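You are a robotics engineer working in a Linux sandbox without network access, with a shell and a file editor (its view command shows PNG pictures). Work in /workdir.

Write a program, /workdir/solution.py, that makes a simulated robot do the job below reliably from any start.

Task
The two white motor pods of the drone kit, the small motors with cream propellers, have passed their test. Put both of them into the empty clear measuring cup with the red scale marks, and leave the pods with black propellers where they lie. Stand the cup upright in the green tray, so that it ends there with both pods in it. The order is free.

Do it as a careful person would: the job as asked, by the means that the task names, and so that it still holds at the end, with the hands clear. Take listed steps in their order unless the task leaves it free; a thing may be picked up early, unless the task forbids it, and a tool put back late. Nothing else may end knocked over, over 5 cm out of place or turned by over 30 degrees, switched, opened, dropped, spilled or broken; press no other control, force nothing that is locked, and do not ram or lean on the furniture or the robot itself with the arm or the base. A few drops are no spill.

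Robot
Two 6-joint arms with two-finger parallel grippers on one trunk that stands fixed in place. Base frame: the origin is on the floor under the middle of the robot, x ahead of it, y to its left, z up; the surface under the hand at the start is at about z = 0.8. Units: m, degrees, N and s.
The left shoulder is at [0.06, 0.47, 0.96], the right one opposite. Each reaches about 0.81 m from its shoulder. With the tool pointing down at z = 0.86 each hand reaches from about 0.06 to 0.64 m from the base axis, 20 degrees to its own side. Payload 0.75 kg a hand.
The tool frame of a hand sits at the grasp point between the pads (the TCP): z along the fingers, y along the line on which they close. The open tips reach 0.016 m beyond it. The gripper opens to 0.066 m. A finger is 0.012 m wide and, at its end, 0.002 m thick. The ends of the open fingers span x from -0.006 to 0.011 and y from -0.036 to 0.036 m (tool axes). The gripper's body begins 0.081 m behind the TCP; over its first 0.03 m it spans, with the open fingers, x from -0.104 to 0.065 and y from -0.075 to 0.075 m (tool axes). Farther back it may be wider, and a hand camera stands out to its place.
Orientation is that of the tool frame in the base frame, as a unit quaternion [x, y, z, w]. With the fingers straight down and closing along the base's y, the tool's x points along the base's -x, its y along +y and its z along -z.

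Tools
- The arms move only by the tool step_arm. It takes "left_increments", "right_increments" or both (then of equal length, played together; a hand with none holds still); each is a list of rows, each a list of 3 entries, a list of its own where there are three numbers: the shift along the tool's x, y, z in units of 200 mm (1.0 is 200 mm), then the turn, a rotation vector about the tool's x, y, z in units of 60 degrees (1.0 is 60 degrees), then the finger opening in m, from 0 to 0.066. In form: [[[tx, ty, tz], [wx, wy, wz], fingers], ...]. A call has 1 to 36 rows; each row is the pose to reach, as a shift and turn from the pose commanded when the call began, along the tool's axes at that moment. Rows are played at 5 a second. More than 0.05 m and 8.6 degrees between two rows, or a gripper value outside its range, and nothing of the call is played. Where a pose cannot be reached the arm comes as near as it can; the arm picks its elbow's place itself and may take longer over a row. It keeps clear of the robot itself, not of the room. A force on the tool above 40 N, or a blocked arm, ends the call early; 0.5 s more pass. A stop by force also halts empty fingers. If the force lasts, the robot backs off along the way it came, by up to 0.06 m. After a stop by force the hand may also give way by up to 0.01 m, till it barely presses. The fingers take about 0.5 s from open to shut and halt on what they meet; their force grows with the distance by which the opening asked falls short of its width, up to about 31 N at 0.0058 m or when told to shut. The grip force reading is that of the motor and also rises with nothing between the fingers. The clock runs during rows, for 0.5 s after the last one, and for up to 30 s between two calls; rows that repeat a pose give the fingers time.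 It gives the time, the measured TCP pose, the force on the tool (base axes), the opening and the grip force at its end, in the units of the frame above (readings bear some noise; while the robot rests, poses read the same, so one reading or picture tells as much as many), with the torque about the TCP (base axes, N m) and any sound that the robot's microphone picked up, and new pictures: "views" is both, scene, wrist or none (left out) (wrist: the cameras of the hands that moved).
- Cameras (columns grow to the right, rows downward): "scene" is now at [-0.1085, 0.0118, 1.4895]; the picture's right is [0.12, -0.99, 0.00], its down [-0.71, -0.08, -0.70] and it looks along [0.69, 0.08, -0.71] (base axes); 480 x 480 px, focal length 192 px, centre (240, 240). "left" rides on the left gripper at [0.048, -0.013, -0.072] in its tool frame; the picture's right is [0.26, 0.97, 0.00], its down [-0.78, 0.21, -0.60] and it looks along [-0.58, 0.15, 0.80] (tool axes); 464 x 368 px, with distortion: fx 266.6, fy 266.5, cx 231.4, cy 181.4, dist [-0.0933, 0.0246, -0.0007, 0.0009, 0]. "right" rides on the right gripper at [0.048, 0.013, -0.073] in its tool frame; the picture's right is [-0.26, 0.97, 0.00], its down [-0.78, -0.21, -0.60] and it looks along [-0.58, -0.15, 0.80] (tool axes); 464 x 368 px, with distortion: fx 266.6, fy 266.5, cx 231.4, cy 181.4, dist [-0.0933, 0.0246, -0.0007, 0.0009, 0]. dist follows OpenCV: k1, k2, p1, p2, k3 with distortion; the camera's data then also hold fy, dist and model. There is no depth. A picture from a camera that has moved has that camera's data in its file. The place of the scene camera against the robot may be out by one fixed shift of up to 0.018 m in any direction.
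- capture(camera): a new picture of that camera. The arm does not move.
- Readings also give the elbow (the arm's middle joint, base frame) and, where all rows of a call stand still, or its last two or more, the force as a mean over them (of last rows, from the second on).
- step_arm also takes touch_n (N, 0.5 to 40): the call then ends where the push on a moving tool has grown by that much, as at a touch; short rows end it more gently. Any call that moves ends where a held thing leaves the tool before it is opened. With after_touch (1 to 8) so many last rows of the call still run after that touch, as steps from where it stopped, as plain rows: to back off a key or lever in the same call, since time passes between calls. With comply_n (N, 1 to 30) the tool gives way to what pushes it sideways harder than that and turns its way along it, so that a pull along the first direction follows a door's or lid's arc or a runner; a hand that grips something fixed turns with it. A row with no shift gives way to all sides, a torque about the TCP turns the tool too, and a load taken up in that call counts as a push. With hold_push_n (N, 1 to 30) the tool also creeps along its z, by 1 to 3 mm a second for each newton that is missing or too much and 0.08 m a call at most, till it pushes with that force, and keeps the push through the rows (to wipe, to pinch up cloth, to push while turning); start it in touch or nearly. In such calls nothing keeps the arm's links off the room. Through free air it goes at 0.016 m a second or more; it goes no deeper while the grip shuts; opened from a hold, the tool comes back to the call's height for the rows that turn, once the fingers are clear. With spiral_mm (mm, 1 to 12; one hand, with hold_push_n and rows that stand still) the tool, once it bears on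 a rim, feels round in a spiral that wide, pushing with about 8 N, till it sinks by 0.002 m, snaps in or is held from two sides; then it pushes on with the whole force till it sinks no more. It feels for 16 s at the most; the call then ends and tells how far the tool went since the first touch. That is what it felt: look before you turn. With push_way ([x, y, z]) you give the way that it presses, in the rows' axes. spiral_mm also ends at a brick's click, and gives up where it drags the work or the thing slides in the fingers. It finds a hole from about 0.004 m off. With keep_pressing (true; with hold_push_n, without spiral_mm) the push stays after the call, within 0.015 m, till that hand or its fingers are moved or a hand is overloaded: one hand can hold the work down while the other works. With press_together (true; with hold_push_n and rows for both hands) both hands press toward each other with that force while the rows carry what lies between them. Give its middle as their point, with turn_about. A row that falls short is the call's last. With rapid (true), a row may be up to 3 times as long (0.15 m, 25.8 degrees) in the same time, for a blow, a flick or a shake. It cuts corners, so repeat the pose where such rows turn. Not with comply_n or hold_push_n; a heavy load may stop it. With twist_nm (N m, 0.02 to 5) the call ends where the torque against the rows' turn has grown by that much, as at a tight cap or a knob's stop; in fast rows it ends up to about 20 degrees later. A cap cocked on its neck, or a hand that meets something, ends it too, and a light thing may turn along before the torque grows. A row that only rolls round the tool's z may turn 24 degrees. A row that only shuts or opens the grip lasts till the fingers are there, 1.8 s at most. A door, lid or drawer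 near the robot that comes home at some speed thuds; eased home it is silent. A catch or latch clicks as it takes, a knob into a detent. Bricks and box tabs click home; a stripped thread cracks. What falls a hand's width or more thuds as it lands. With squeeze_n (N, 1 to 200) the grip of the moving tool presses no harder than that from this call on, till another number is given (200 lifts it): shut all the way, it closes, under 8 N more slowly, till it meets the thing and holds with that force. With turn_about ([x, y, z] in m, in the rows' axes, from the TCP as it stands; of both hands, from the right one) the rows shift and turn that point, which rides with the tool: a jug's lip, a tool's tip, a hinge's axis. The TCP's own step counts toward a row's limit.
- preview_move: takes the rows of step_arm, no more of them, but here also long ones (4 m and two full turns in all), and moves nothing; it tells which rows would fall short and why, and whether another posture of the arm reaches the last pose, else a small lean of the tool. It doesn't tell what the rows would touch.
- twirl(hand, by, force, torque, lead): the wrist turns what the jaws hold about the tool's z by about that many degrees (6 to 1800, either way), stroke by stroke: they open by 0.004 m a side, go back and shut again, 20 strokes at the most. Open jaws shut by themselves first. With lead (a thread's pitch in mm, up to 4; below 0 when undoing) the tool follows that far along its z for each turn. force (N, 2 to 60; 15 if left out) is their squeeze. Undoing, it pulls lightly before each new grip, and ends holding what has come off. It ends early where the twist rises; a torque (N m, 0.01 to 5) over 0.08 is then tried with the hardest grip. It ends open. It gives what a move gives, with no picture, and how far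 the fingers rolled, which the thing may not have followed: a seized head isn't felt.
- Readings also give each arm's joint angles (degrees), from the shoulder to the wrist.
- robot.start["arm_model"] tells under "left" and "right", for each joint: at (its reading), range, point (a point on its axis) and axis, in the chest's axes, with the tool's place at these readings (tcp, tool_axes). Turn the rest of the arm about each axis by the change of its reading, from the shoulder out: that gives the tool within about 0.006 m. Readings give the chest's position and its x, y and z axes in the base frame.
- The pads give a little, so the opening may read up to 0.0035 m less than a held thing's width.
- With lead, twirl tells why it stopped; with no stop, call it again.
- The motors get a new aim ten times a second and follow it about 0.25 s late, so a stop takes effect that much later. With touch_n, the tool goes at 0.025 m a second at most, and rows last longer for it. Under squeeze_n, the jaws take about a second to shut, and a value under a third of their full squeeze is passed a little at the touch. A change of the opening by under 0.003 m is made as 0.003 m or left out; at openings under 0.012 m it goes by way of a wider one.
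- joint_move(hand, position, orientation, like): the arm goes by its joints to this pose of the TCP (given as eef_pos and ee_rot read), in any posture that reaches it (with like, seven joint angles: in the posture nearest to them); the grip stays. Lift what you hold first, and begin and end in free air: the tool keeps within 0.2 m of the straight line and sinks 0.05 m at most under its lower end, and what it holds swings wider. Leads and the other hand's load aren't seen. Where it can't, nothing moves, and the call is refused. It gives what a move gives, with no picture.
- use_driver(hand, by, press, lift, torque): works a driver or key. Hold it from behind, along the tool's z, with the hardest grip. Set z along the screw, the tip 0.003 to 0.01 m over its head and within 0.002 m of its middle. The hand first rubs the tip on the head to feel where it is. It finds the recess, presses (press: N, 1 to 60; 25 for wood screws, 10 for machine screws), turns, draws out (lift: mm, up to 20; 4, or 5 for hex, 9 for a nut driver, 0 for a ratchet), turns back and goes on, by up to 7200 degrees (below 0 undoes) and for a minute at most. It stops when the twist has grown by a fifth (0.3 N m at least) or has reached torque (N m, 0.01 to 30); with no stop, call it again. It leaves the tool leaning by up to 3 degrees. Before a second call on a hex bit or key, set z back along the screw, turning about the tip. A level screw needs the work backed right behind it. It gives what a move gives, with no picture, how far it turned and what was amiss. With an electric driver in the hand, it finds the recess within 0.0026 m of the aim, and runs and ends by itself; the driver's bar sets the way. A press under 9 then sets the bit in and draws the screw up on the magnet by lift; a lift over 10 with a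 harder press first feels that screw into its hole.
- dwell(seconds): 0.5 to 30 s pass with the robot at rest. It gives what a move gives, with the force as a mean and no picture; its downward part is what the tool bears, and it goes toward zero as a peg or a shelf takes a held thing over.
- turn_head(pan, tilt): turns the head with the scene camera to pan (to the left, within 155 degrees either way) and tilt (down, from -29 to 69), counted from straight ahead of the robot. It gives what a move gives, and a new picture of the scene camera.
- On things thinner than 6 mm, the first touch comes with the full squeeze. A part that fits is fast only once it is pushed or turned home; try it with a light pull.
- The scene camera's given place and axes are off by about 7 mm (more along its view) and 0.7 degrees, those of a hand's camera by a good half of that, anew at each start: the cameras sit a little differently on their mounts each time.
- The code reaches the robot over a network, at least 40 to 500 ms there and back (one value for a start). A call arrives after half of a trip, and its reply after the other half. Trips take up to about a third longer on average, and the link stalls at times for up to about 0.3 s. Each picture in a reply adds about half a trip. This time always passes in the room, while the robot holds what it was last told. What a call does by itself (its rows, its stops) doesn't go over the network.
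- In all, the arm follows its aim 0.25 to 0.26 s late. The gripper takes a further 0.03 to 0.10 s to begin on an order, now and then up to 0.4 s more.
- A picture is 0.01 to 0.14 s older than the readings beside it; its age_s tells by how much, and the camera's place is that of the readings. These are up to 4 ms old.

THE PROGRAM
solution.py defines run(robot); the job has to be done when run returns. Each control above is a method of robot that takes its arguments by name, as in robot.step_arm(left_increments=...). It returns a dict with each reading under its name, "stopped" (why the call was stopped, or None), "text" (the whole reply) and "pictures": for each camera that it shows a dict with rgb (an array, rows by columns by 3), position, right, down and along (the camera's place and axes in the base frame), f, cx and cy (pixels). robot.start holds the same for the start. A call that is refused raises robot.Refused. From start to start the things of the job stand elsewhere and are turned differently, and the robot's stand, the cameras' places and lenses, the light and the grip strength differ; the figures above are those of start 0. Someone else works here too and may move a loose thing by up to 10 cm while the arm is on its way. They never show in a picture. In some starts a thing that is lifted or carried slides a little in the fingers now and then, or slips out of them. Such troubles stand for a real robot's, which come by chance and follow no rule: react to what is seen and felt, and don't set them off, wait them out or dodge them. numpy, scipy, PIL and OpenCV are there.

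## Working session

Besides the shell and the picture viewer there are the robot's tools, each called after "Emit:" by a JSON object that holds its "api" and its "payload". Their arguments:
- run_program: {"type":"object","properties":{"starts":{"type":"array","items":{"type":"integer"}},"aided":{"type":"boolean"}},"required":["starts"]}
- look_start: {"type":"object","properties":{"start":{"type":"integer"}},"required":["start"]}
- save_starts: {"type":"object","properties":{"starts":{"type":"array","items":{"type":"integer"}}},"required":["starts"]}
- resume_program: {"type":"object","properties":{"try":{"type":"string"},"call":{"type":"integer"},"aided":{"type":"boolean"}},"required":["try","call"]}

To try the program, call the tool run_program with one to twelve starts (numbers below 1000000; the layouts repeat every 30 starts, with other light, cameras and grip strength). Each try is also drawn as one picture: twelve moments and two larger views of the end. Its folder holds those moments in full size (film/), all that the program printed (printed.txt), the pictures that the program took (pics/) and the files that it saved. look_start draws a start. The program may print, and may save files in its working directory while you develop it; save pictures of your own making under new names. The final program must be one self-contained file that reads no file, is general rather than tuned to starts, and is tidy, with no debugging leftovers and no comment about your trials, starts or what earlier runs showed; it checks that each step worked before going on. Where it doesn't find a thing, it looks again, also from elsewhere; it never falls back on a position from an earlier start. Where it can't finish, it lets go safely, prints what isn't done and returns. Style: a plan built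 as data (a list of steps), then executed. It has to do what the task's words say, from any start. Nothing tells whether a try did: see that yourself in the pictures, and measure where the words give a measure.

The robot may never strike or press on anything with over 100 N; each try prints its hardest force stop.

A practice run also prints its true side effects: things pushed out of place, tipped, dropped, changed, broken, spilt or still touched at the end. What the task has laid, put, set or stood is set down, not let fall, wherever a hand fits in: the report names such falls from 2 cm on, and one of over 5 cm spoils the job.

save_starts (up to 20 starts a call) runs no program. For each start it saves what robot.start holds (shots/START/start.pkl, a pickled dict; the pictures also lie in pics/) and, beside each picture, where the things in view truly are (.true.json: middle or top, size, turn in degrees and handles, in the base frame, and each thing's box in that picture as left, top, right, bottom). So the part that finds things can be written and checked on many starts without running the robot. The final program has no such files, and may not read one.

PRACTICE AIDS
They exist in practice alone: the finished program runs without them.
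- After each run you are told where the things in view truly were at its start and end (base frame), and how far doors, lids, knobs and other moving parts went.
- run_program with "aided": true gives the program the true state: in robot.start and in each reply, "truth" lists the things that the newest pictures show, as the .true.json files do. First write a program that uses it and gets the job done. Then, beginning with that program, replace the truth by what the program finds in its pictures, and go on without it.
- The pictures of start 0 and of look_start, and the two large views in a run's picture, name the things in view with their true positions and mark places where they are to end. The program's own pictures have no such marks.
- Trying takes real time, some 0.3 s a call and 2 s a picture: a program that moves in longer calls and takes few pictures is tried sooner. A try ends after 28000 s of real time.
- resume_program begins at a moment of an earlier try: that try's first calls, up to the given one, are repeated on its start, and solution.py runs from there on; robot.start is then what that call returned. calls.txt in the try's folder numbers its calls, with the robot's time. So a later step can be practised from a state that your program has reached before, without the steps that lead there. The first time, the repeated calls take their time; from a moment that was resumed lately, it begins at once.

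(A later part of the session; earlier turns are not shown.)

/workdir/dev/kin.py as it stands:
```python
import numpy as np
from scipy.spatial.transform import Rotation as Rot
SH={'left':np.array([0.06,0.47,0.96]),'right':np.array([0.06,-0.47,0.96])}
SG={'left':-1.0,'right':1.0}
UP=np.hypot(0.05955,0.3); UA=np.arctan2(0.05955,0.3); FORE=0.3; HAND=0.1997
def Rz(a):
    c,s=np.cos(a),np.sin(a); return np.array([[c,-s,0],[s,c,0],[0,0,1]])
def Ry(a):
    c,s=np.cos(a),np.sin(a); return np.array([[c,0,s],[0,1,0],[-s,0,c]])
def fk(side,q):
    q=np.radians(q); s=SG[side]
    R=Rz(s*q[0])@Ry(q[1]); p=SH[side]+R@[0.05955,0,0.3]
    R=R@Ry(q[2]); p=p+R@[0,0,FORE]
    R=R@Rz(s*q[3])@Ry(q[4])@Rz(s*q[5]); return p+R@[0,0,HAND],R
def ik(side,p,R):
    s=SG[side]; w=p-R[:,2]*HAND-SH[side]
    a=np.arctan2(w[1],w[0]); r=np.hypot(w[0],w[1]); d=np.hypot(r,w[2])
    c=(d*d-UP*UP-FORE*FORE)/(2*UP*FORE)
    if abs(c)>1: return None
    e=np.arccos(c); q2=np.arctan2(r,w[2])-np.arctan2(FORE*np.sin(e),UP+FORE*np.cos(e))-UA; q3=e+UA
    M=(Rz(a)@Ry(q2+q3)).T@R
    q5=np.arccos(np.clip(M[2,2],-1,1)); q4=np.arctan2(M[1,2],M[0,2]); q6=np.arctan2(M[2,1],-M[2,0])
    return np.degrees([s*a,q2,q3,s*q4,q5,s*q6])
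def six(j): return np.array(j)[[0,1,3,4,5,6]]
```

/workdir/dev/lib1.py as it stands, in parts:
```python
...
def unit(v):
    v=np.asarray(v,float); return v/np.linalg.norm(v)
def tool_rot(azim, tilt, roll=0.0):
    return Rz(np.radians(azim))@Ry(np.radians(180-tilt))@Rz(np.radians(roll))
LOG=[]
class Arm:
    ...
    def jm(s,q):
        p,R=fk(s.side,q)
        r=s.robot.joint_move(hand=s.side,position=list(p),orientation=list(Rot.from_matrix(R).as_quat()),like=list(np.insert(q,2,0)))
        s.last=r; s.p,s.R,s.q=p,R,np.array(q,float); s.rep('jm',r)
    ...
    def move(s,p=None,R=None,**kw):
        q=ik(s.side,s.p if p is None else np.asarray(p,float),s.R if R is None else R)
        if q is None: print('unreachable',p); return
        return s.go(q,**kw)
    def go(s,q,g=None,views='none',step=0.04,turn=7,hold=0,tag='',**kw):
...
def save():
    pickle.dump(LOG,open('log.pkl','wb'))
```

```bash
cd /workdir/runs/006_start7; grep -v '^rnd' printed.txt | sed 's/cmd \[[^]]*\]//; s/w 0.0661.*//; s/  */ /g' | grep -E '^(\[|jm|j[0-5]|dwell)' | cut -c1-100 | awk 'NR<40 || NR%2==0'; grep -A8 '^jm' printed.txt | tail -3
```

```text
[25.68214573 34.8964033 72.24183715 0.29703931 37.8625469 -0.49488086]
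jm err [ -5.6 1. -11.2] dq [0.1 0.4 0.9 0.1 0.4 0.2] F [-17.6, 7.5, 0.2] 
j0 0.49 err [ -3.3 3.5 -10. ] dq [-0.2 0.4 0.7 -0.1 0.3 0.1] F [-18.2, 10.0, 0.1] 
j0 1.01 err [-2.9 3.2 -9.5] dq [-0.1 0.4 0.6 -0.2 0.4 0.3] F [-17.2, 9.6, -1.0] 
j0 1.50 err [-2.3 2.5 -8.6] dq [-0.1 0.6 0.2 -0.3 0.7 0.4] F [-16.9, 8.9, -0.5] 
j0 1.01 err [-3.6 -0.6 -8.3] dq [ 0.1 0.6 0.2 0.2 0.7 -0.3] F [-1.1, 0.9, 3.7] 
j0 0.49 err [-3.7 -1.1 -8.6] dq [ 0.2 0.6 0.1 0.3 0.7 -0.5] F [-11.2, 4.6, 0.7] 
j0 0.00 err [-3.5 -0.8 -8.4] dq [ 0.2 0.6 0.1 -0.1 0.7 -0. ] F [-5.2, 3.0, 0.9] 
j0 -0.49 err [-3.3 -0.6 -8.7] dq [ 0.2 0.6 0.1 -0.1 0.7 -0.1] F [1.4, -1.6, 2.1] 
j0 -1.01 err [-3.4 -0.8 -8.8] dq [ 0.2 0.6 0.1 0. 0.7 -0.2] F [-6.6, 2.8, 2.0] 
j0 -1.50 err [-2.8 -0.1 -8.8] dq [ 0.1 0.7 0.1 0.2 0.7 -0.4] F [-4.6, 1.8, 1.4] 
j0 -1.01 err [-1.8 2.6 -9.1] dq [-0.2 0.7 0.1 0. 0.7 0.1] F [-11.7, 6.6, -0.3] 
j0 -0.49 err [-1.4 1.8 -8.6] dq [ 0. 0.7 0.1 -0.5 0.5 0.5] F [-10.1, 5.3, 0.6] 
j0 0.00 err [-1.8 2.2 -8.9] dq [-0.1 0.7 -0. -0.1 0.7 0.3] F [-9.7, 5.0, 0.3] 
j1 0.99 err [-1.4 1.4 -6. ] dq [-0.1 0.5 -0. 0. 0.6 -0. ] F [-5.6, 3.3, 3.9] 
j1 2.01 err [-1.5 1.3 -5.7] dq [-0.1 0.4 -0. 0. 0.5 -0. ] F [-3.6, 2.2, 4.7] 
j1 3.00 err [-1.5 1.2 -6.5] dq [-0.1 0.5 -0. 0. 0.5 -0. ] F [-4.5, 2.1, 3.4] 
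j1 2.01 err [ -2.9 0.7 -17.4] dq [ 0. 1.6 -0. 0. 0.5 0.1] F [-11.4, 5.7, -3.5] 
j1 0.99 err [ -3.8 1.2 -28.3] dq [ 0.1 2.6 -0.1 0. 0.6 0.2] F [0.9, 0.3, -3.5] 
j1 0.00 err [ -3.5 0.9 -31.3] dq [ 0.1 2.9 -0.1 -0.1 0.5 0.2] F [17.8, -8.5, -3.1] 
j1 -0.99 err [ -3. 0.7 -34. ] dq [ 0.1 3.1 -0. -0.1 0.2 0.2] F [5.8, -3.6, -6.5] 
j1 -2.01 err [ -2.7 0.6 -32.6] dq [ 0.1 2.9 -0. -0.1 0.3 0.2] F [8.2, -3.8, -6.5] 
j1 -3.00 err [ -2.2 0.3 -33.4] dq [ 0.1 3. -0. -0.1 0.3 0.2] F [9.5, -5.0, -5.6] 
j1 -2.01 err [ -1.9 0.2 -21.1] dq [ 0.1 1.9 -0. -0.1 0.3 0.2] F [7.0, -3.4, -0.7] 
j1 -0.99 err [-1.1 0.3 -9.7] dq [ 0.1 0.9 -0. -0.3 0.2 0.2] F [-5.1, 2.4, 0.5] 
j1 0.00 err [-0.6 0.3 -6.2] dq [ 0. 0.5 -0. -0.1 0.1 0.1] F [-7.4, 2.6, 1.2] 
j2 0.99 err [ 1.1 -0.1 -3.6] dq [-0.1 0.6 -0.4 0. 0.1 -0.2] F [2.5, -2.6, 4.3] 
j2 2.01 err [ 0.9 0.9 -4.7] dq [-0.2 0.6 -0.4 0.4 0.2 -0.6] F [5.1, -2.6, 5.2] 
j2 3.00 err [ 0.1 1.2 -6.5] dq [-0.2 0.6 -0. 0.4 0. -0.7] F [3.0, -1.3, 3.3] 
j2 2.01 err [ -3.8 3.8 -13.7] dq [-0.2 0.6 0.9 0. 0. -0.4] F [-13.9, 7.9, -1.6] 
j2 0.99 err [ -5.3 4.1 -15.6] dq [-0.2 0.7 1.2 0.2 0.2 -0.4] F [-13.8, 7.2, -1.9] 
j2 0.00 err [ -4.3 3.3 -15.1] dq [-0.2 0.7 1.1 0.2 0. -0.4] F [-15.4, 7.7, -2.3] 
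j2 -0.99 err [ -3.9 3. -13.4] dq [-0.1 0.7 0.6 0.1 0.4 -0.3] F [-14.9, 8.8, -1.9] 
j2 -2.01 err [ -4.5 3.2 -15.5] dq [-0.1 0.7 1.1 0. 0.1 -0.2] F [-10.7, 5.7, -1.1] 
j2 -3.00 err [ -4.7 2.9 -17.1] dq [-0.1 0.7 1.3 0. 0. -0.2] F [-12.5, 7.0, -1.2] 
j2 -2.01 err [-0.9 0.9 -9.8] dq [-0.1 0.7 0.2 0. 0. -0.2] F [6.2, -1.2, 5.0] 
j2 -0.99 err [ 0.3 0.6 -7.5] dq [-0.1 0.7 -0.2 0. 0. -0.2] F [6.4, -2.6, 4.2] 
j2 0.00 err [ 0.7 0.1 -6.6] dq [-0.1 0.7 -0.2 0. 0. -0.2] F [6.6, -2.7, 3.9] 
j3 0.66 err [-0.7 0.3 -8. ] dq [-0.1 0.8 -0.1 0.3 0.3 -0.5] F [-6.7, 1.9, 1.5] 
j3 1.34 err [-0.4 1.1 -8.2] dq [-0.1 0.8 -0.1 -0. 0.3 -0.2] F [-2.0, 1.9, 2.6] 
j3 1.34 err [-1. 0.6 -8.6] dq [-0.1 0.8 -0.1 0.1 0.4 -0. ] F [-12.2, 5.7, -0.6] 
j3 0.00 err [-1.2 0.2 -9.7] dq [-0.1 0.8 0.1 0.4 0. -0.3] F [8.4, -4.2, 4.4] 
j3 -1.34 err [ -1.4 0.9 -11. ] dq [-0.1 0.8 0.2 0.1 0.2 0.1] F [-6.0, 3.0, 0.0] 
j3 -1.34 err [ -1.9 1.2 -11.2] dq [ 0. 0.8 0.3 -0.1 0.1 -0.1] F [9.4, -4.3, 4.8] 
j3 0.00 err [ -1.8 1.5 -12. ] dq [ 0. 0.9 0.3 -0.1 0.1 -0.1] F [-3.4, 1.9, 0.4] 
j4 1.34 err [ -1.5 1.6 -11.8] dq [ 0. 0.9 0.4 -0.3 -0. 0.2] F [-7.8, 5.8, -0.6] 
j4 1.34 err [ -2. 1.7 -12.2] dq [ 0. 0.9 0.4 -0.2 0.2 0.2] F [1.3, 0.3, 2.8] 
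j4 0.00 err [ -3.3 2.1 -13.3] dq [ 0. 0.9 0.3 -0.2 0.7 0.2] F [-5.5, 3.1, 0.8] 
j4 -1.34 err [ -2.7 1.7 -12.9] dq [ 0. 0.9 0.3 -0.2 0.6 0.2] F [-3.9, 2.4, 1.8] 
j4 -1.34 err [ -1.2 1.1 -11.7] dq [ 0. 0.9 0.3 -0.3 -0.1 0.2] F [-4.4, 3.0, 0.2] 
j4 0.00 err [ -2.4 1.4 -12.7] dq [ 0. 1. 0.3 -0.2 0.3 0.2] F [-16.7, 6.9, -2.5] 
j5 1.34 err [ -2.3 1.3 -12.5] dq [ 0. 1. 0.2 -0.2 0.4 -0.1] F [-13.3, 6.4, -0.4] 
j5 1.34 err [ -2.3 1.2 -12.6] dq [ 0. 1. 0.2 -0.2 0.4 0.3] F [-2.5, 1.7, 1.0] 
j5 0.00 err [ -2.2 0. -12.4] dq [ 0. 1. 0.2 0.3 0.2 -0.5] F [2.4, -1.2, 2.4] 
j5 -1.34 err [ -1.4 1.4 -12.7] dq [ 0. 1. 0.3 -0.3 -0.1 0.3] F [-4.3, 3.2, 0.9] 
j5 -1.34 err [ -2.1 1.1 -13.1] dq [ 0. 1. 0.3 -0.1 0.1 -0.1] F [-10.2, 5.1, 0.5] 
j5 0.00 err [ -1.9 0.9 -12.9] dq [ 0. 1.1 0.2 -0.1 0.1 -0.3] F [-11.2, 5.8, -0.5] 
right_moment: [0.37, -0.22, -0.02]
right_grip_width: 0.0661
right_finger_force: 0.1
```

```bash
cd /workdir/dev; cat > e2.py <<'EOF'
CAMP=np.array([0.048,-0.013,-0.072]); CAMA=unit([-0.58,0.15,0.80])
def run(robot):
    L=Arm(robot,'left'); Rr=Arm(robot,'right')
    LOG.append(('start',dict(robot.start),None,None))
    T=robot.start['truth']
    sh=np.array([0.06,0.47])
    L.jm(L.q); 
    def look(c,daz,tilt,roll,tag,floor,up=0.1,dist=0.12):
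        az=np.degrees(np.arctan2(*(c[:2]-sh)[::-1]))
        R=tool_rot(az+daz,tilt,roll)
        d=unit(CAMA+up*np.array([-0.78,0.21,-0.60]))
        while dist<0.4:
            p=c-R@(CAMP+d*dist); dist+=0.005
            q=ik('left',p,R)
            if q is None or q[2]<22 or abs(q[5])>168 or q[4]<12: continue
            low=min((p+R@np.array(v))[2] for v in [(-0.104,0,-0.081),(0.065,0,-0.081),(-.03,.075,-.081),(-.03,-.075,-.081),(0,.036,.016),(0,-.036,.016)])
            if low>floor: break
        else:
            print('none',daz,tilt,roll); return
        if abs(q[5]-L.q[5])>70: L.go((q+L.q)/2+[0,-6,0,0,0,0])
        L.go(q,views='wrist',hold=1,tag=tag)
    A=[t['centre'] for t in T if t['name'].startswith('white') and t['size'][1]>0.05][0]
    c=np.array(A)+[0.035,0.04,0]
    L.move([0.5,0.22,1.0],tool_rot(-28,10))
    look(c,0,0,0,'pods',0.9,dist=0.3); look(c,0,0,0,'pods',0.9,dist=0.22)
    for a in [(0,0,0),(0,10,0),(-30,5,0),(-20,15,30),(0,20,60),(0,30,90),(0,35,120),(0,45,100),(0,40,150),(0,45,165),(0,30,160),(20,45,130),(-20,45,130),(0,30,60),(0,20,0),
              (30,5,0),(20,15,-30),(0,20,-60),(0,30,-90),(0,45,-100),(0,35,-120),(0,40,-150),(0,45,-160),(0,28,-160),(20,45,-130),(-20,45,-130),(0,30,-70),(0,25,0)]:
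        look(c,*a,'pods',0.885)
    L.move([0.45,0.25,1.05],tool_rot(-28,0))
    cup=np.array([t['centre'] for t in T if t['name']=='measuring cup'][0])
    look(cup,0,-20,0,'cup',0.93,dist=0.3)
    for a in [(0,-25,0),(0,-35,0),(0,-15,0),(0,0,0),(0,0,60),(0,0,120),(0,20,160),(0,0,40),(0,0,-60),(0,0,-120),(0,0,-30),(0,20,0)]:
        look(cup,*a,'cup',0.92,up=0.0)
    L.move([0.36,0.16,1.02],tool_rot(-50,10),g=0.03)
    Rr.jm(Rr.q)
    Rr.move([0.29,-0.04,0.98],tool_rot(60,35),views='wrist',tag='fing')
    for roll in (-45,0,45,90,135):
        L.move([0.36,0.09,0.99],tool_rot(-50,0,roll),g=0.012,hold=3,tag='fingL',views='wrist')
        r=robot.capture(camera='right'); LOG.append(('fingR',dict(r),None,None))
    for g in (0.0,0.02,0.04,0.066):
        L.go(L.q,g=g,hold=4,views='wrist',tag='open')
    save()
EOF
cat kin.py lib1.py e2.py > ../solution.py
```

```text
(no output)
```

Emit:
{"api": "run_program", "payload": {"starts": [7,4], "aided": true}}

```text
start 7: the program ran to its end; ended at 135 s after 68 calls; force stops 0; side effects: none; picture: runs/007_start7/film.png
truly, at the start (base frame, m): white clockwise motor pod middle [0.654, 0.169, 0.82], turned 2.0 degrees; measuring cup middle [0.353, 0.25, 0.84], turned 4.0 degrees; white clockwise motor pod middle [0.578, 0.102, 0.816], turned -63.0 degrees; green pass tray top [0.356, -0.114, 0.803], turned 18.0 degrees; pass tray middle [0.356, -0.114, 0.811], turned 18.0 degrees; arm card middle [0.497, 0.234, 0.804], turned 177.0 degrees; guide cover middle [0.56, 0.24, 0.803], turned to -0.0 degrees (shut 0.0, open 178.0); build guide middle [0.56, 0.24, 0.802], turned -86.0 degrees; micro plug middle [0.478, 0.106, 0.802], turned -93.0 degrees; parts list middle [0.565, 0.239,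 0.8], its own corners [[0.487, 0.287, 0.8], [0.494, 0.18, 0.8], [0.644, 0.19, 0.8], [0.636, 0.298, 0.8]], 100% lying open; zip bag middle [0.508, 0.118, 0.803], its own corners [[0.462, 0.15, 0.804], [0.458, 0.092, 0.805], [0.552, 0.086, 0.802], [0.556, 0.144, 0.805]], 100% lying open; charging lead middle [0.507, 0.12, 0.801]; arm card middle [0.591, 0.231, 0.806], turned 180.0 degrees; arm card middle [0.597, 0.242, 0.804], turned -180.0 degrees; black anticlockwise motor pod middle [0.589, 0.166, 0.821], turned 87.0 degrees; propeller middle [0.586, 0.123, 0.821], turned to 0.0 degrees (shut 0.0, open 360.0)
truly, at the end (base frame, m): white clockwise motor pod middle [0.654, 0.169, 0.82], turned 2.0 degrees; measuring cup middle [0.306, 0.306, 0.84], turned 3.0 degrees; white clockwise motor pod middle [0.578, 0.102, 0.816], turned -63.0 degrees; green pass tray top [0.356, -0.114, 0.803], turned 18.0 degrees; pass tray middle [0.356, -0.114, 0.811], turned 18.0 degrees; micro plug middle [0.478, 0.106, 0.802], turned -93.0 degrees; zip bag middle [0.508, 0.118, 0.803], its own corners [[0.462, 0.15, 0.804], [0.458, 0.092, 0.805], [0.552, 0.086, 0.802], [0.556, 0.144, 0.805]], 100% lying open; charging lead middle [0.507, 0.12, 0.801]; USB plug middle [0.518, 0.124, 0.803], turned -124.0 degrees; arm card middle [0.497, 0.234, 0.804], turned 177.0 degrees; arm card middle [0.532, -0.025, 0.801], turned -88.0 degrees; propeller middle [0.586, 0.123, 0.821], turned to 0.0 degrees (shut 0.0, open 360.0); black anticlockwise motor pod middle [0.589, 0.166, 0.821], turned 87.0 degrees; guide cover middle [0.56, 0.24, 0.803], turned to -0.0 degrees (shut 0.0, open 178.0); build guide middle [0.56, 0.24, 0.802], turned -86.0 degrees; propeller middle [0.601, 0.184,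 0.806], turned to 1.3 degrees (shut 0.0, open 360.0)
truly, parts that move: guide cover turns from 0 (shut) to 178 (open) degrees: -0 at the start, -0 to -0 on the way, -0 at the end; propeller turns from 0 (shut) to 360 (open) degrees: 0 at the start, 0 to 1.3 on the way, 0 at the end; propeller turns from 0 (shut) to 360 (open) degrees: 0 at the start, 0 to 0 on the way, 0 at the end; propeller turns from 0 (shut) to 360 (open) degrees: 1.3 at the start, 1.3 to 1.3 on the way, 1.3 at the end; propeller turns from 0 (shut) to 360 (open) degrees: 0 at the start, 0 to 0 on the way, 0 at the end; propeller turns from 0 (shut) to 360 (open) degrees: 0 at the start, 0 to 0 on the way, 0 at the end; thrust stand switch turns from 0 (shut) to 24 (open) degrees: 0 at the start, 0 to 0 on the way, 0 at the end; hub power key slides from 0 (shut) to 2 (open) mm: -0 at the start, -0 to -0 on the way, -0 at the end
cmd [0.4137 0.296  0.9361] err [-4.4  0.9 -4.8] dq [ 0.2 -0.1  1.  -0.  -0.4  0.1] F [-13.0, 5.0, -3.3] w 0.0661 0.0 
none 0 20 160
 cmd [0.3664 0.3046 0.9756] err [ 0.4 -0.4 -9.8] dq [ 0.1  1.9 -0.3 -0.1  0.3 -0.1] F [13.5, -6.6, 2.4] w 0.0661 0.1 
cup cmd [0.3182 0.3177 0.9361] err [-0.7  2.1 -7.8] dq [-0.2  1.4  0.1 -0.   0.1 -0.7] F [12.2, -6.7, 0.3] w 0.0661 0.0 
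 cmd [0.3118 0.261  0.9714] err [ -2.8   4.3 -13.7] dq [-0.3  1.4  1.2  0.1 -0.2 -0.9] F [1.0, 0.8, -8.9] w 0.0661 0.0 
cup cmd [0.2923 0.204  0.9361] err [-3.5  4.4 -5.6] dq [-0.1 -0.1  1.2  0.  -0.4 -0.1] F [-8.4, 10.8, -3.5] w 0.0661 0.0 
cup cmd [0.3625 0.1744 0.9361] err [-4.5  1.4 -5.2] dq [ 0.3  0.   1.   0.  -0.4 -0.3] F [-11.6, 10.9, -4.2] w 0.0661 0.0 
 cmd [0.3205 0.2055 0.9787] err [  2.4   0.4 -11.5] dq [-0.2  2.  -0.3  0.   0.1  0.2] F [11.7, -10.5, 2.5] w 0.0661 0.0 
cup cmd [0.2774 0.2405 0.9361] err [-0.8  1.9 -7.9] dq [-0.1  1.4  0.1  0.1  0.3  0.2] F [10.3, -10.4, 0.4] w 0.0661 0.1 
cup cmd [0.2191 0.3171 0.9355] err [-0.8  2.3 -4.1] dq [-0.7  0.6  0.3  0.6  0.1 -0.7] F [7.3, -7.6, 2.2] w 0.0661 0.1 
 cmd [0.36 0.16 1.02] err [-1.6  1.3 -7.1] dq [ 0.2  0.1  1.1 -0.3 -0.5  0.3] F [-11.4, 11.8, -5.8] w 0.0301 0.1 
jm cmd [ 0.2877 -0.0399  1.0649] err [ 0.4  0.1 -5.4] dq [-0.   0.7 -0.   0.1  0.4 -0.1] F [-9.7, -18.5, -9.5] w 0.0661 0.0 
fing cmd [ 0.29 -0.04  0.98] err [  0.3   0.4 -18.1] dq [-0.   2.4 -0.5 -0.2  0.9  0.5] F [7.8, 13.9, -0.7] w 0.0661 0.1 
fingL cmd [0.36 0.09 0.99] err [-0.6  1.9 -7.5] dq [-0.1  0.2  0.9  0.  -0.5 -0.3] F [-13.2, 17.1, -7.6] w 0.0121 0.1 
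fingL cmd [0.36 0.09 0.99] err [-0.9  1.9 -7.2] dq [-0.1  0.3  0.7  0.  -0.2  0.1] F [-5.7, 7.5, -0.2] w 0.0121 0.1 
fingL cmd [0.36 0.09 0.99] err [-0.8  1.7 -7.2] dq [-0.1  0.5  0.5  0.   0.   0.2] F [-1.9, 1.9, 2.2] w 0.0121 0.1 
fingL cmd [0.36 0.09 0.99] err [-0.2  1.8 -7.8] dq [-0.1  0.5  0.6 -0.1 -0.2  0.2] F [2.1, -1.7, 1.7] w 0.0121 0.0 
fingL cmd [0.36 0.09 0.99] err [-0.2  1.9 -8. ] dq [-0.1  0.5  0.6 -0.1 -0.2  0.2] F [-1.3, 2.2, 1.6] w 0.0121 0.1 
open cmd [0.36 0.09 0.99] err [-0.3  1.7 -8.2] dq [-0.1  0.5  0.6  0.  -0.2 -0.1] F [-1.2, 1.5, 1.8] w 0.0 23.1 
open cmd [0.36 0.09 0.99] err [-0.3  1.6 -8.4] dq [-0.1  0.6  0.6  0.  -0.3 -0.1] F [-1.6, 2.5, 2.1] w 0.02 0.2 
open cmd [0.36 0.09 0.99] err [-0.2  1.4 -8.4] dq [-0.1  0.6  0.6  0.  -0.3 -0.1] F [-7.4, 9.7, -3.4] w 0.04 0.0 
open cmd [0.36 0.09 0.99] err [-0.1  1.4 -8.6] dq [-0.1  0.6  0.6  0.  -0.3 -0.1] F [4.5, -5.2, 5.3] w 0.0661 0.1

start 4: the program ran to its end; ended at 108 s after 57 calls; force stops 0; side effects: none; picture: runs/007_start4/film.png
truly, at the start (base frame, m): white clockwise motor pod middle [0.704, 0.119, 0.82], turned 2.0 degrees; measuring cup middle [0.409, 0.111, 0.84], turned 132.0 degrees; white clockwise motor pod middle [0.628, 0.052, 0.816], turned -63.0 degrees; green pass tray top [0.319, -0.179, 0.803], turned 36.0 degrees; pass tray middle [0.319, -0.179, 0.811], turned 36.0 degrees; arm card middle [0.547, 0.184, 0.804], turned 177.0 degrees; micro plug middle [0.528, 0.056, 0.802], turned -93.0 degrees; zip bag middle [0.558, 0.068, 0.803], its own corners [[0.512, 0.1, 0.804], [0.508, 0.042, 0.805], [0.602, 0.036, 0.802], [0.606, 0.094, 0.805]], 100% lying open; charging lead middle [0.557, 0.07, 0.801]; USB plug middle [0.568, 0.074, 0.803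], turned -124.0 degrees; guide cover middle [0.61, 0.19, 0.803], turned to -0.0 degrees (shut 0.0, open 178.0); build guide middle [0.61, 0.19, 0.802], turned -86.0 degrees; arm card middle [0.582, -0.075, 0.801], turned -88.0 degrees; propeller middle [0.636, 0.073, 0.821], turned to 0.0 degrees (shut 0.0, open 360.0); black anticlockwise motor pod middle [0.639, 0.116, 0.821], turned 87.0 degrees; arm card middle [0.641, 0.181, 0.806], turned 180.0 degrees
truly, at the end (base frame, m): measuring cup middle [0.409, 0.111, 0.84], turned 132.0 degrees; white clockwise motor pod middle [0.628, 0.052, 0.816], turned -63.0 degrees; green pass tray top [0.319, -0.179, 0.803], turned 36.0 degrees; pass tray middle [0.319, -0.179, 0.811], turned 36.0 degrees; micro plug middle [0.528, 0.056, 0.802], turned -93.0 degrees; zip bag middle [0.558, 0.068, 0.803], its own corners [[0.512, 0.1, 0.804], [0.508, 0.042, 0.805], [0.602, 0.036, 0.802], [0.606, 0.094, 0.805]], 100% lying open; charging lead middle [0.557, 0.07, 0.801]; USB plug middle [0.568, 0.074, 0.803], turned -124.0 degrees; arm card middle [0.547, 0.184, 0.804], turned 177.0 degrees; propeller middle [0.636, 0.073, 0.821], turned to 0.0 degrees (shut 0.0, open 360.0); guide cover middle [0.61, 0.19, 0.803], turned to -0.0 degrees (shut 0.0, open 178.0); build guide middle [0.61, 0.19, 0.802], turned -86.0 degrees; arm card middle [0.582, -0.075, 0.801], turned -88.0 degrees; arm card middle [0.641, 0.181, 0.806], turned 180.0 degrees; arm card middle [0.647, 0.192, 0.804], turned -180.0 degrees; drone canopy middle [0.668, 0.011, 0.809], turned -90.0 degrees
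truly, parts that move: guide cover turns from 0 (shut) to 178 (open) degrees: -0 at the start, -0 to -0 on the way, -0 at the end; propeller turns from 0 (shut) to 360 (open) degrees: 0 at the start, 0 to 1.3 on the way, 0 at the end; hub power key slides from 0 (shut) to 2 (open) mm: -0 at the start, -0 to -0 on the way, -0 at the end; propeller turns from 0 (shut) to 360 (open) degrees: 0 at the start, 0 to 0 on the way, 0 at the end; propeller turns from 0 (shut) to 360 (open) degrees: 1.3 at the start, 1.3 to 1.3 on the way, 1.3 at the end; propeller turns from 0 (shut) to 360 (open) degrees: 0 at the start, 0 to 0 on the way, 0 at the end; propeller turns from 0 (shut) to 360 (open) degrees: 0 at the start, 0 to 0 on the way, 0 at the end; test key slides from 0 (shut) to 2 (open) mm: -0 at the start, -0 to -0 on the way, -0 at the end
 
cup cmd [0.4542 0.1208 0.9427] err [ -0.9   2.8 -22.8] dq [-0.1  2.6 -0.2 -0.3  0.7  0.1] F [16.4, -13.0, -0.9] w 0.066 0.0 
 cmd [0.4197 0.1514 0.987 ] err [  0.7   0.1 -20.7] dq [-0.1  2.4 -0.  -0.   0.1 -0.4] F [9.0, -6.5, -3.8] w 0.066 0.1 
cup cmd [0.3851 0.1833 0.9361] err [ 1.5 -0.4 -1.2] dq [-0.   0.2 -0.2 -0.1 -0.3 -0.4] F [1.5, -1.4, 4.3] w 0.066 0.0 
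 cmd [0.3683 0.1282 0.9852] err [ -0.3   3.3 -14.8] dq [-0.2  1.3  0.8  0.  -0.2 -0.6] F [-4.7, 7.0, -6.9] w 0.066 0.1 
cup cmd [0.3419 0.0749 0.9361] err [-1.1  2.8 -6.8] dq [-0.1  0.4  0.7  0.  -0.2 -0.2] F [-12.1, 16.7, -3.9] w 0.066 0.1 
cup cmd [0.4067 0.0349 0.9361] err [-3.3  0.6 -8.4] dq [ 0.2  0.1  1.3 -0.1 -0.7 -0.3] F [-18.8, 23.5, -5.8] w 0.066 0.0 
 cmd [0.3743 0.0674 0.9945] err [  1.1  -0.1 -23.2] dq [-0.1  2.6 -0.1  0.   0.2  0.4] F [15.0, -18.7, 3.4] w 0.066 0.0 
cup cmd [0.3329 0.1133 0.9361] err [ -0.4   1.5 -18.2] dq [-0.1  2.5 -0.4  0.   0.5  0.2] F [12.5, -15.8, 0.2] w 0.066 0.1 
cup cmd [0.2871 0.198  0.9355] err [-2.  -0.3 -9.8] dq [ 0.3  1.7 -0.2  0.   0.4  0.1] F [8.1, -12.6, -0.4] w 0.066 0.0 
 cmd [0.36 0.16 1.02] err [-3.1  1.3 -6.2] dq [ 0.3 -0.1  1.2 -0.4 -0.5  0.6] F [-10.6, 9.7, -5.7] w 0.0299 0.0 
jm cmd [ 0.2782 -0.0823  1.0663] err [ 0.  -0.1 -2.2] dq [ 0.   0.2  0.2 -0.1 -0.1 -0.1] F [2.5, 4.0, 7.2] w 0.066 0.1 
fing cmd [ 0.29 -0.04  0.98] err [  0.9  -0.4 -19.6] dq [-0.1  2.4 -0.2  0.2  0.5  0.1] F [8.5, 15.4, -0.7] w 0.066 0.1 
fingL cmd [0.36 0.09 0.99] err [ 0.1  2.4 -6.4] dq [-0.2  0.4  0.4  0.1  0.1 -0.4] F [-12.5, 16.9, -6.2] w 0.0119 0.0 
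fingL cmd [0.36 0.09 0.99] err [-1.5  1.3 -6.6] dq [-0.   0.5  0.3  0.   0.2  0.4] F [-4.5, 2.6, 0.7] w 0.0119 0.1 
fingL cmd [0.36 0.09 0.99] err [-1.4  1.1 -6.7] dq [-0.   0.6  0.3  0.   0.2  0.1] F [-7.4, 7.2, -1.3] w 0.0119 0.0 
fingL cmd [0.36 0.09 0.99] err [-1.1  0.8 -7.2] dq [-0.   0.6  0.3  0.   0.   0.3] F [-10.8, 14.1, -3.5] w 0.0119 0.0 
fingL cmd [0.36 0.09 0.99] err [-0.2  0.7 -7.4] dq [ 0.1  0.6  0.3 -0.3 -0.1  0.4] F [-2.7, 4.2, -1.1] w 0.0119 0.2 
open cmd [0.36 0.09 0.99] err [-0.8  0.3 -7.7] dq [ 0.1  0.6  0.3 -0.1 -0.1 -0. ] F [0.7, -1.9, 1.5] w 0.0 17.7 
open cmd [0.36 0.09 0.99] err [-1.2  0.8 -7.2] dq [ 0.1  0.7  0.2 -0.1  0.2 -0. ] F [-11.3, 14.3, -5.5] w 0.0201 0.1 
open cmd [0.36 0.09 0.99] err [-0.6  0.1 -8.1] dq [ 0.1  0.7  0.4 -0.1 -0.2 -0. ] F [6.3, -6.7, 5.5] w 0.0401 0.1 
open cmd [0.36 0.09 0.99] err [-1.1  0.6 -7.8] dq [ 0.1  0.7  0.3 -0.1  0.1 -0. ] F [-8.3, 11.3, -3.6] w 0.066 0.0
```

```bash
cd /workdir/dev; cat > data.py <<'EOF'
import pickle,numpy as np,cv2
from kin import *
def load(run,cam='left',tags=None):
    L=pickle.load(open(f'/workdir/runs/{run}/log.pkl','rb'))
    return [(e[0],e[1]) for e in L if cam in (e[1].get('pictures') or {}) and (tags is None or e[0] in tags)]
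def sheet(ims,cols,path='/tmp/a.png',scale=1,gamma=1,label=True):
    out=[]
    for i,im in enumerate(ims):
        if gamma!=1: im=(255*(im/255.)**gamma).astype(np.uint8)
        im=np.ascontiguousarray(cv2.resize(im,None,fx=scale,fy=scale,interpolation=cv2.INTER_CUBIC if scale>1 else cv2.INTER_AREA))
        if label: cv2.putText(im,str(i) if label is True else str(label[i]),(3,16),0,0.55,(255,255,0),1)
        out.append(im)
    while len(out)%cols: out.append(np.zeros_like(out[0]))
    cv2.imwrite(path,np.vstack([np.hstack(out[i:i+cols]) for i in range(0,len(out),cols)])[:,:,::-1])
EOF
python3 -c "
from data import *
D=load('007_start7',tags=['pods']); print(len(D))
sheet([r['pictures']['left']['rgb'][20:300,90:350] for t,r in D],7,gamma=0.75,scale=1.05)
"
```

```text
28
```

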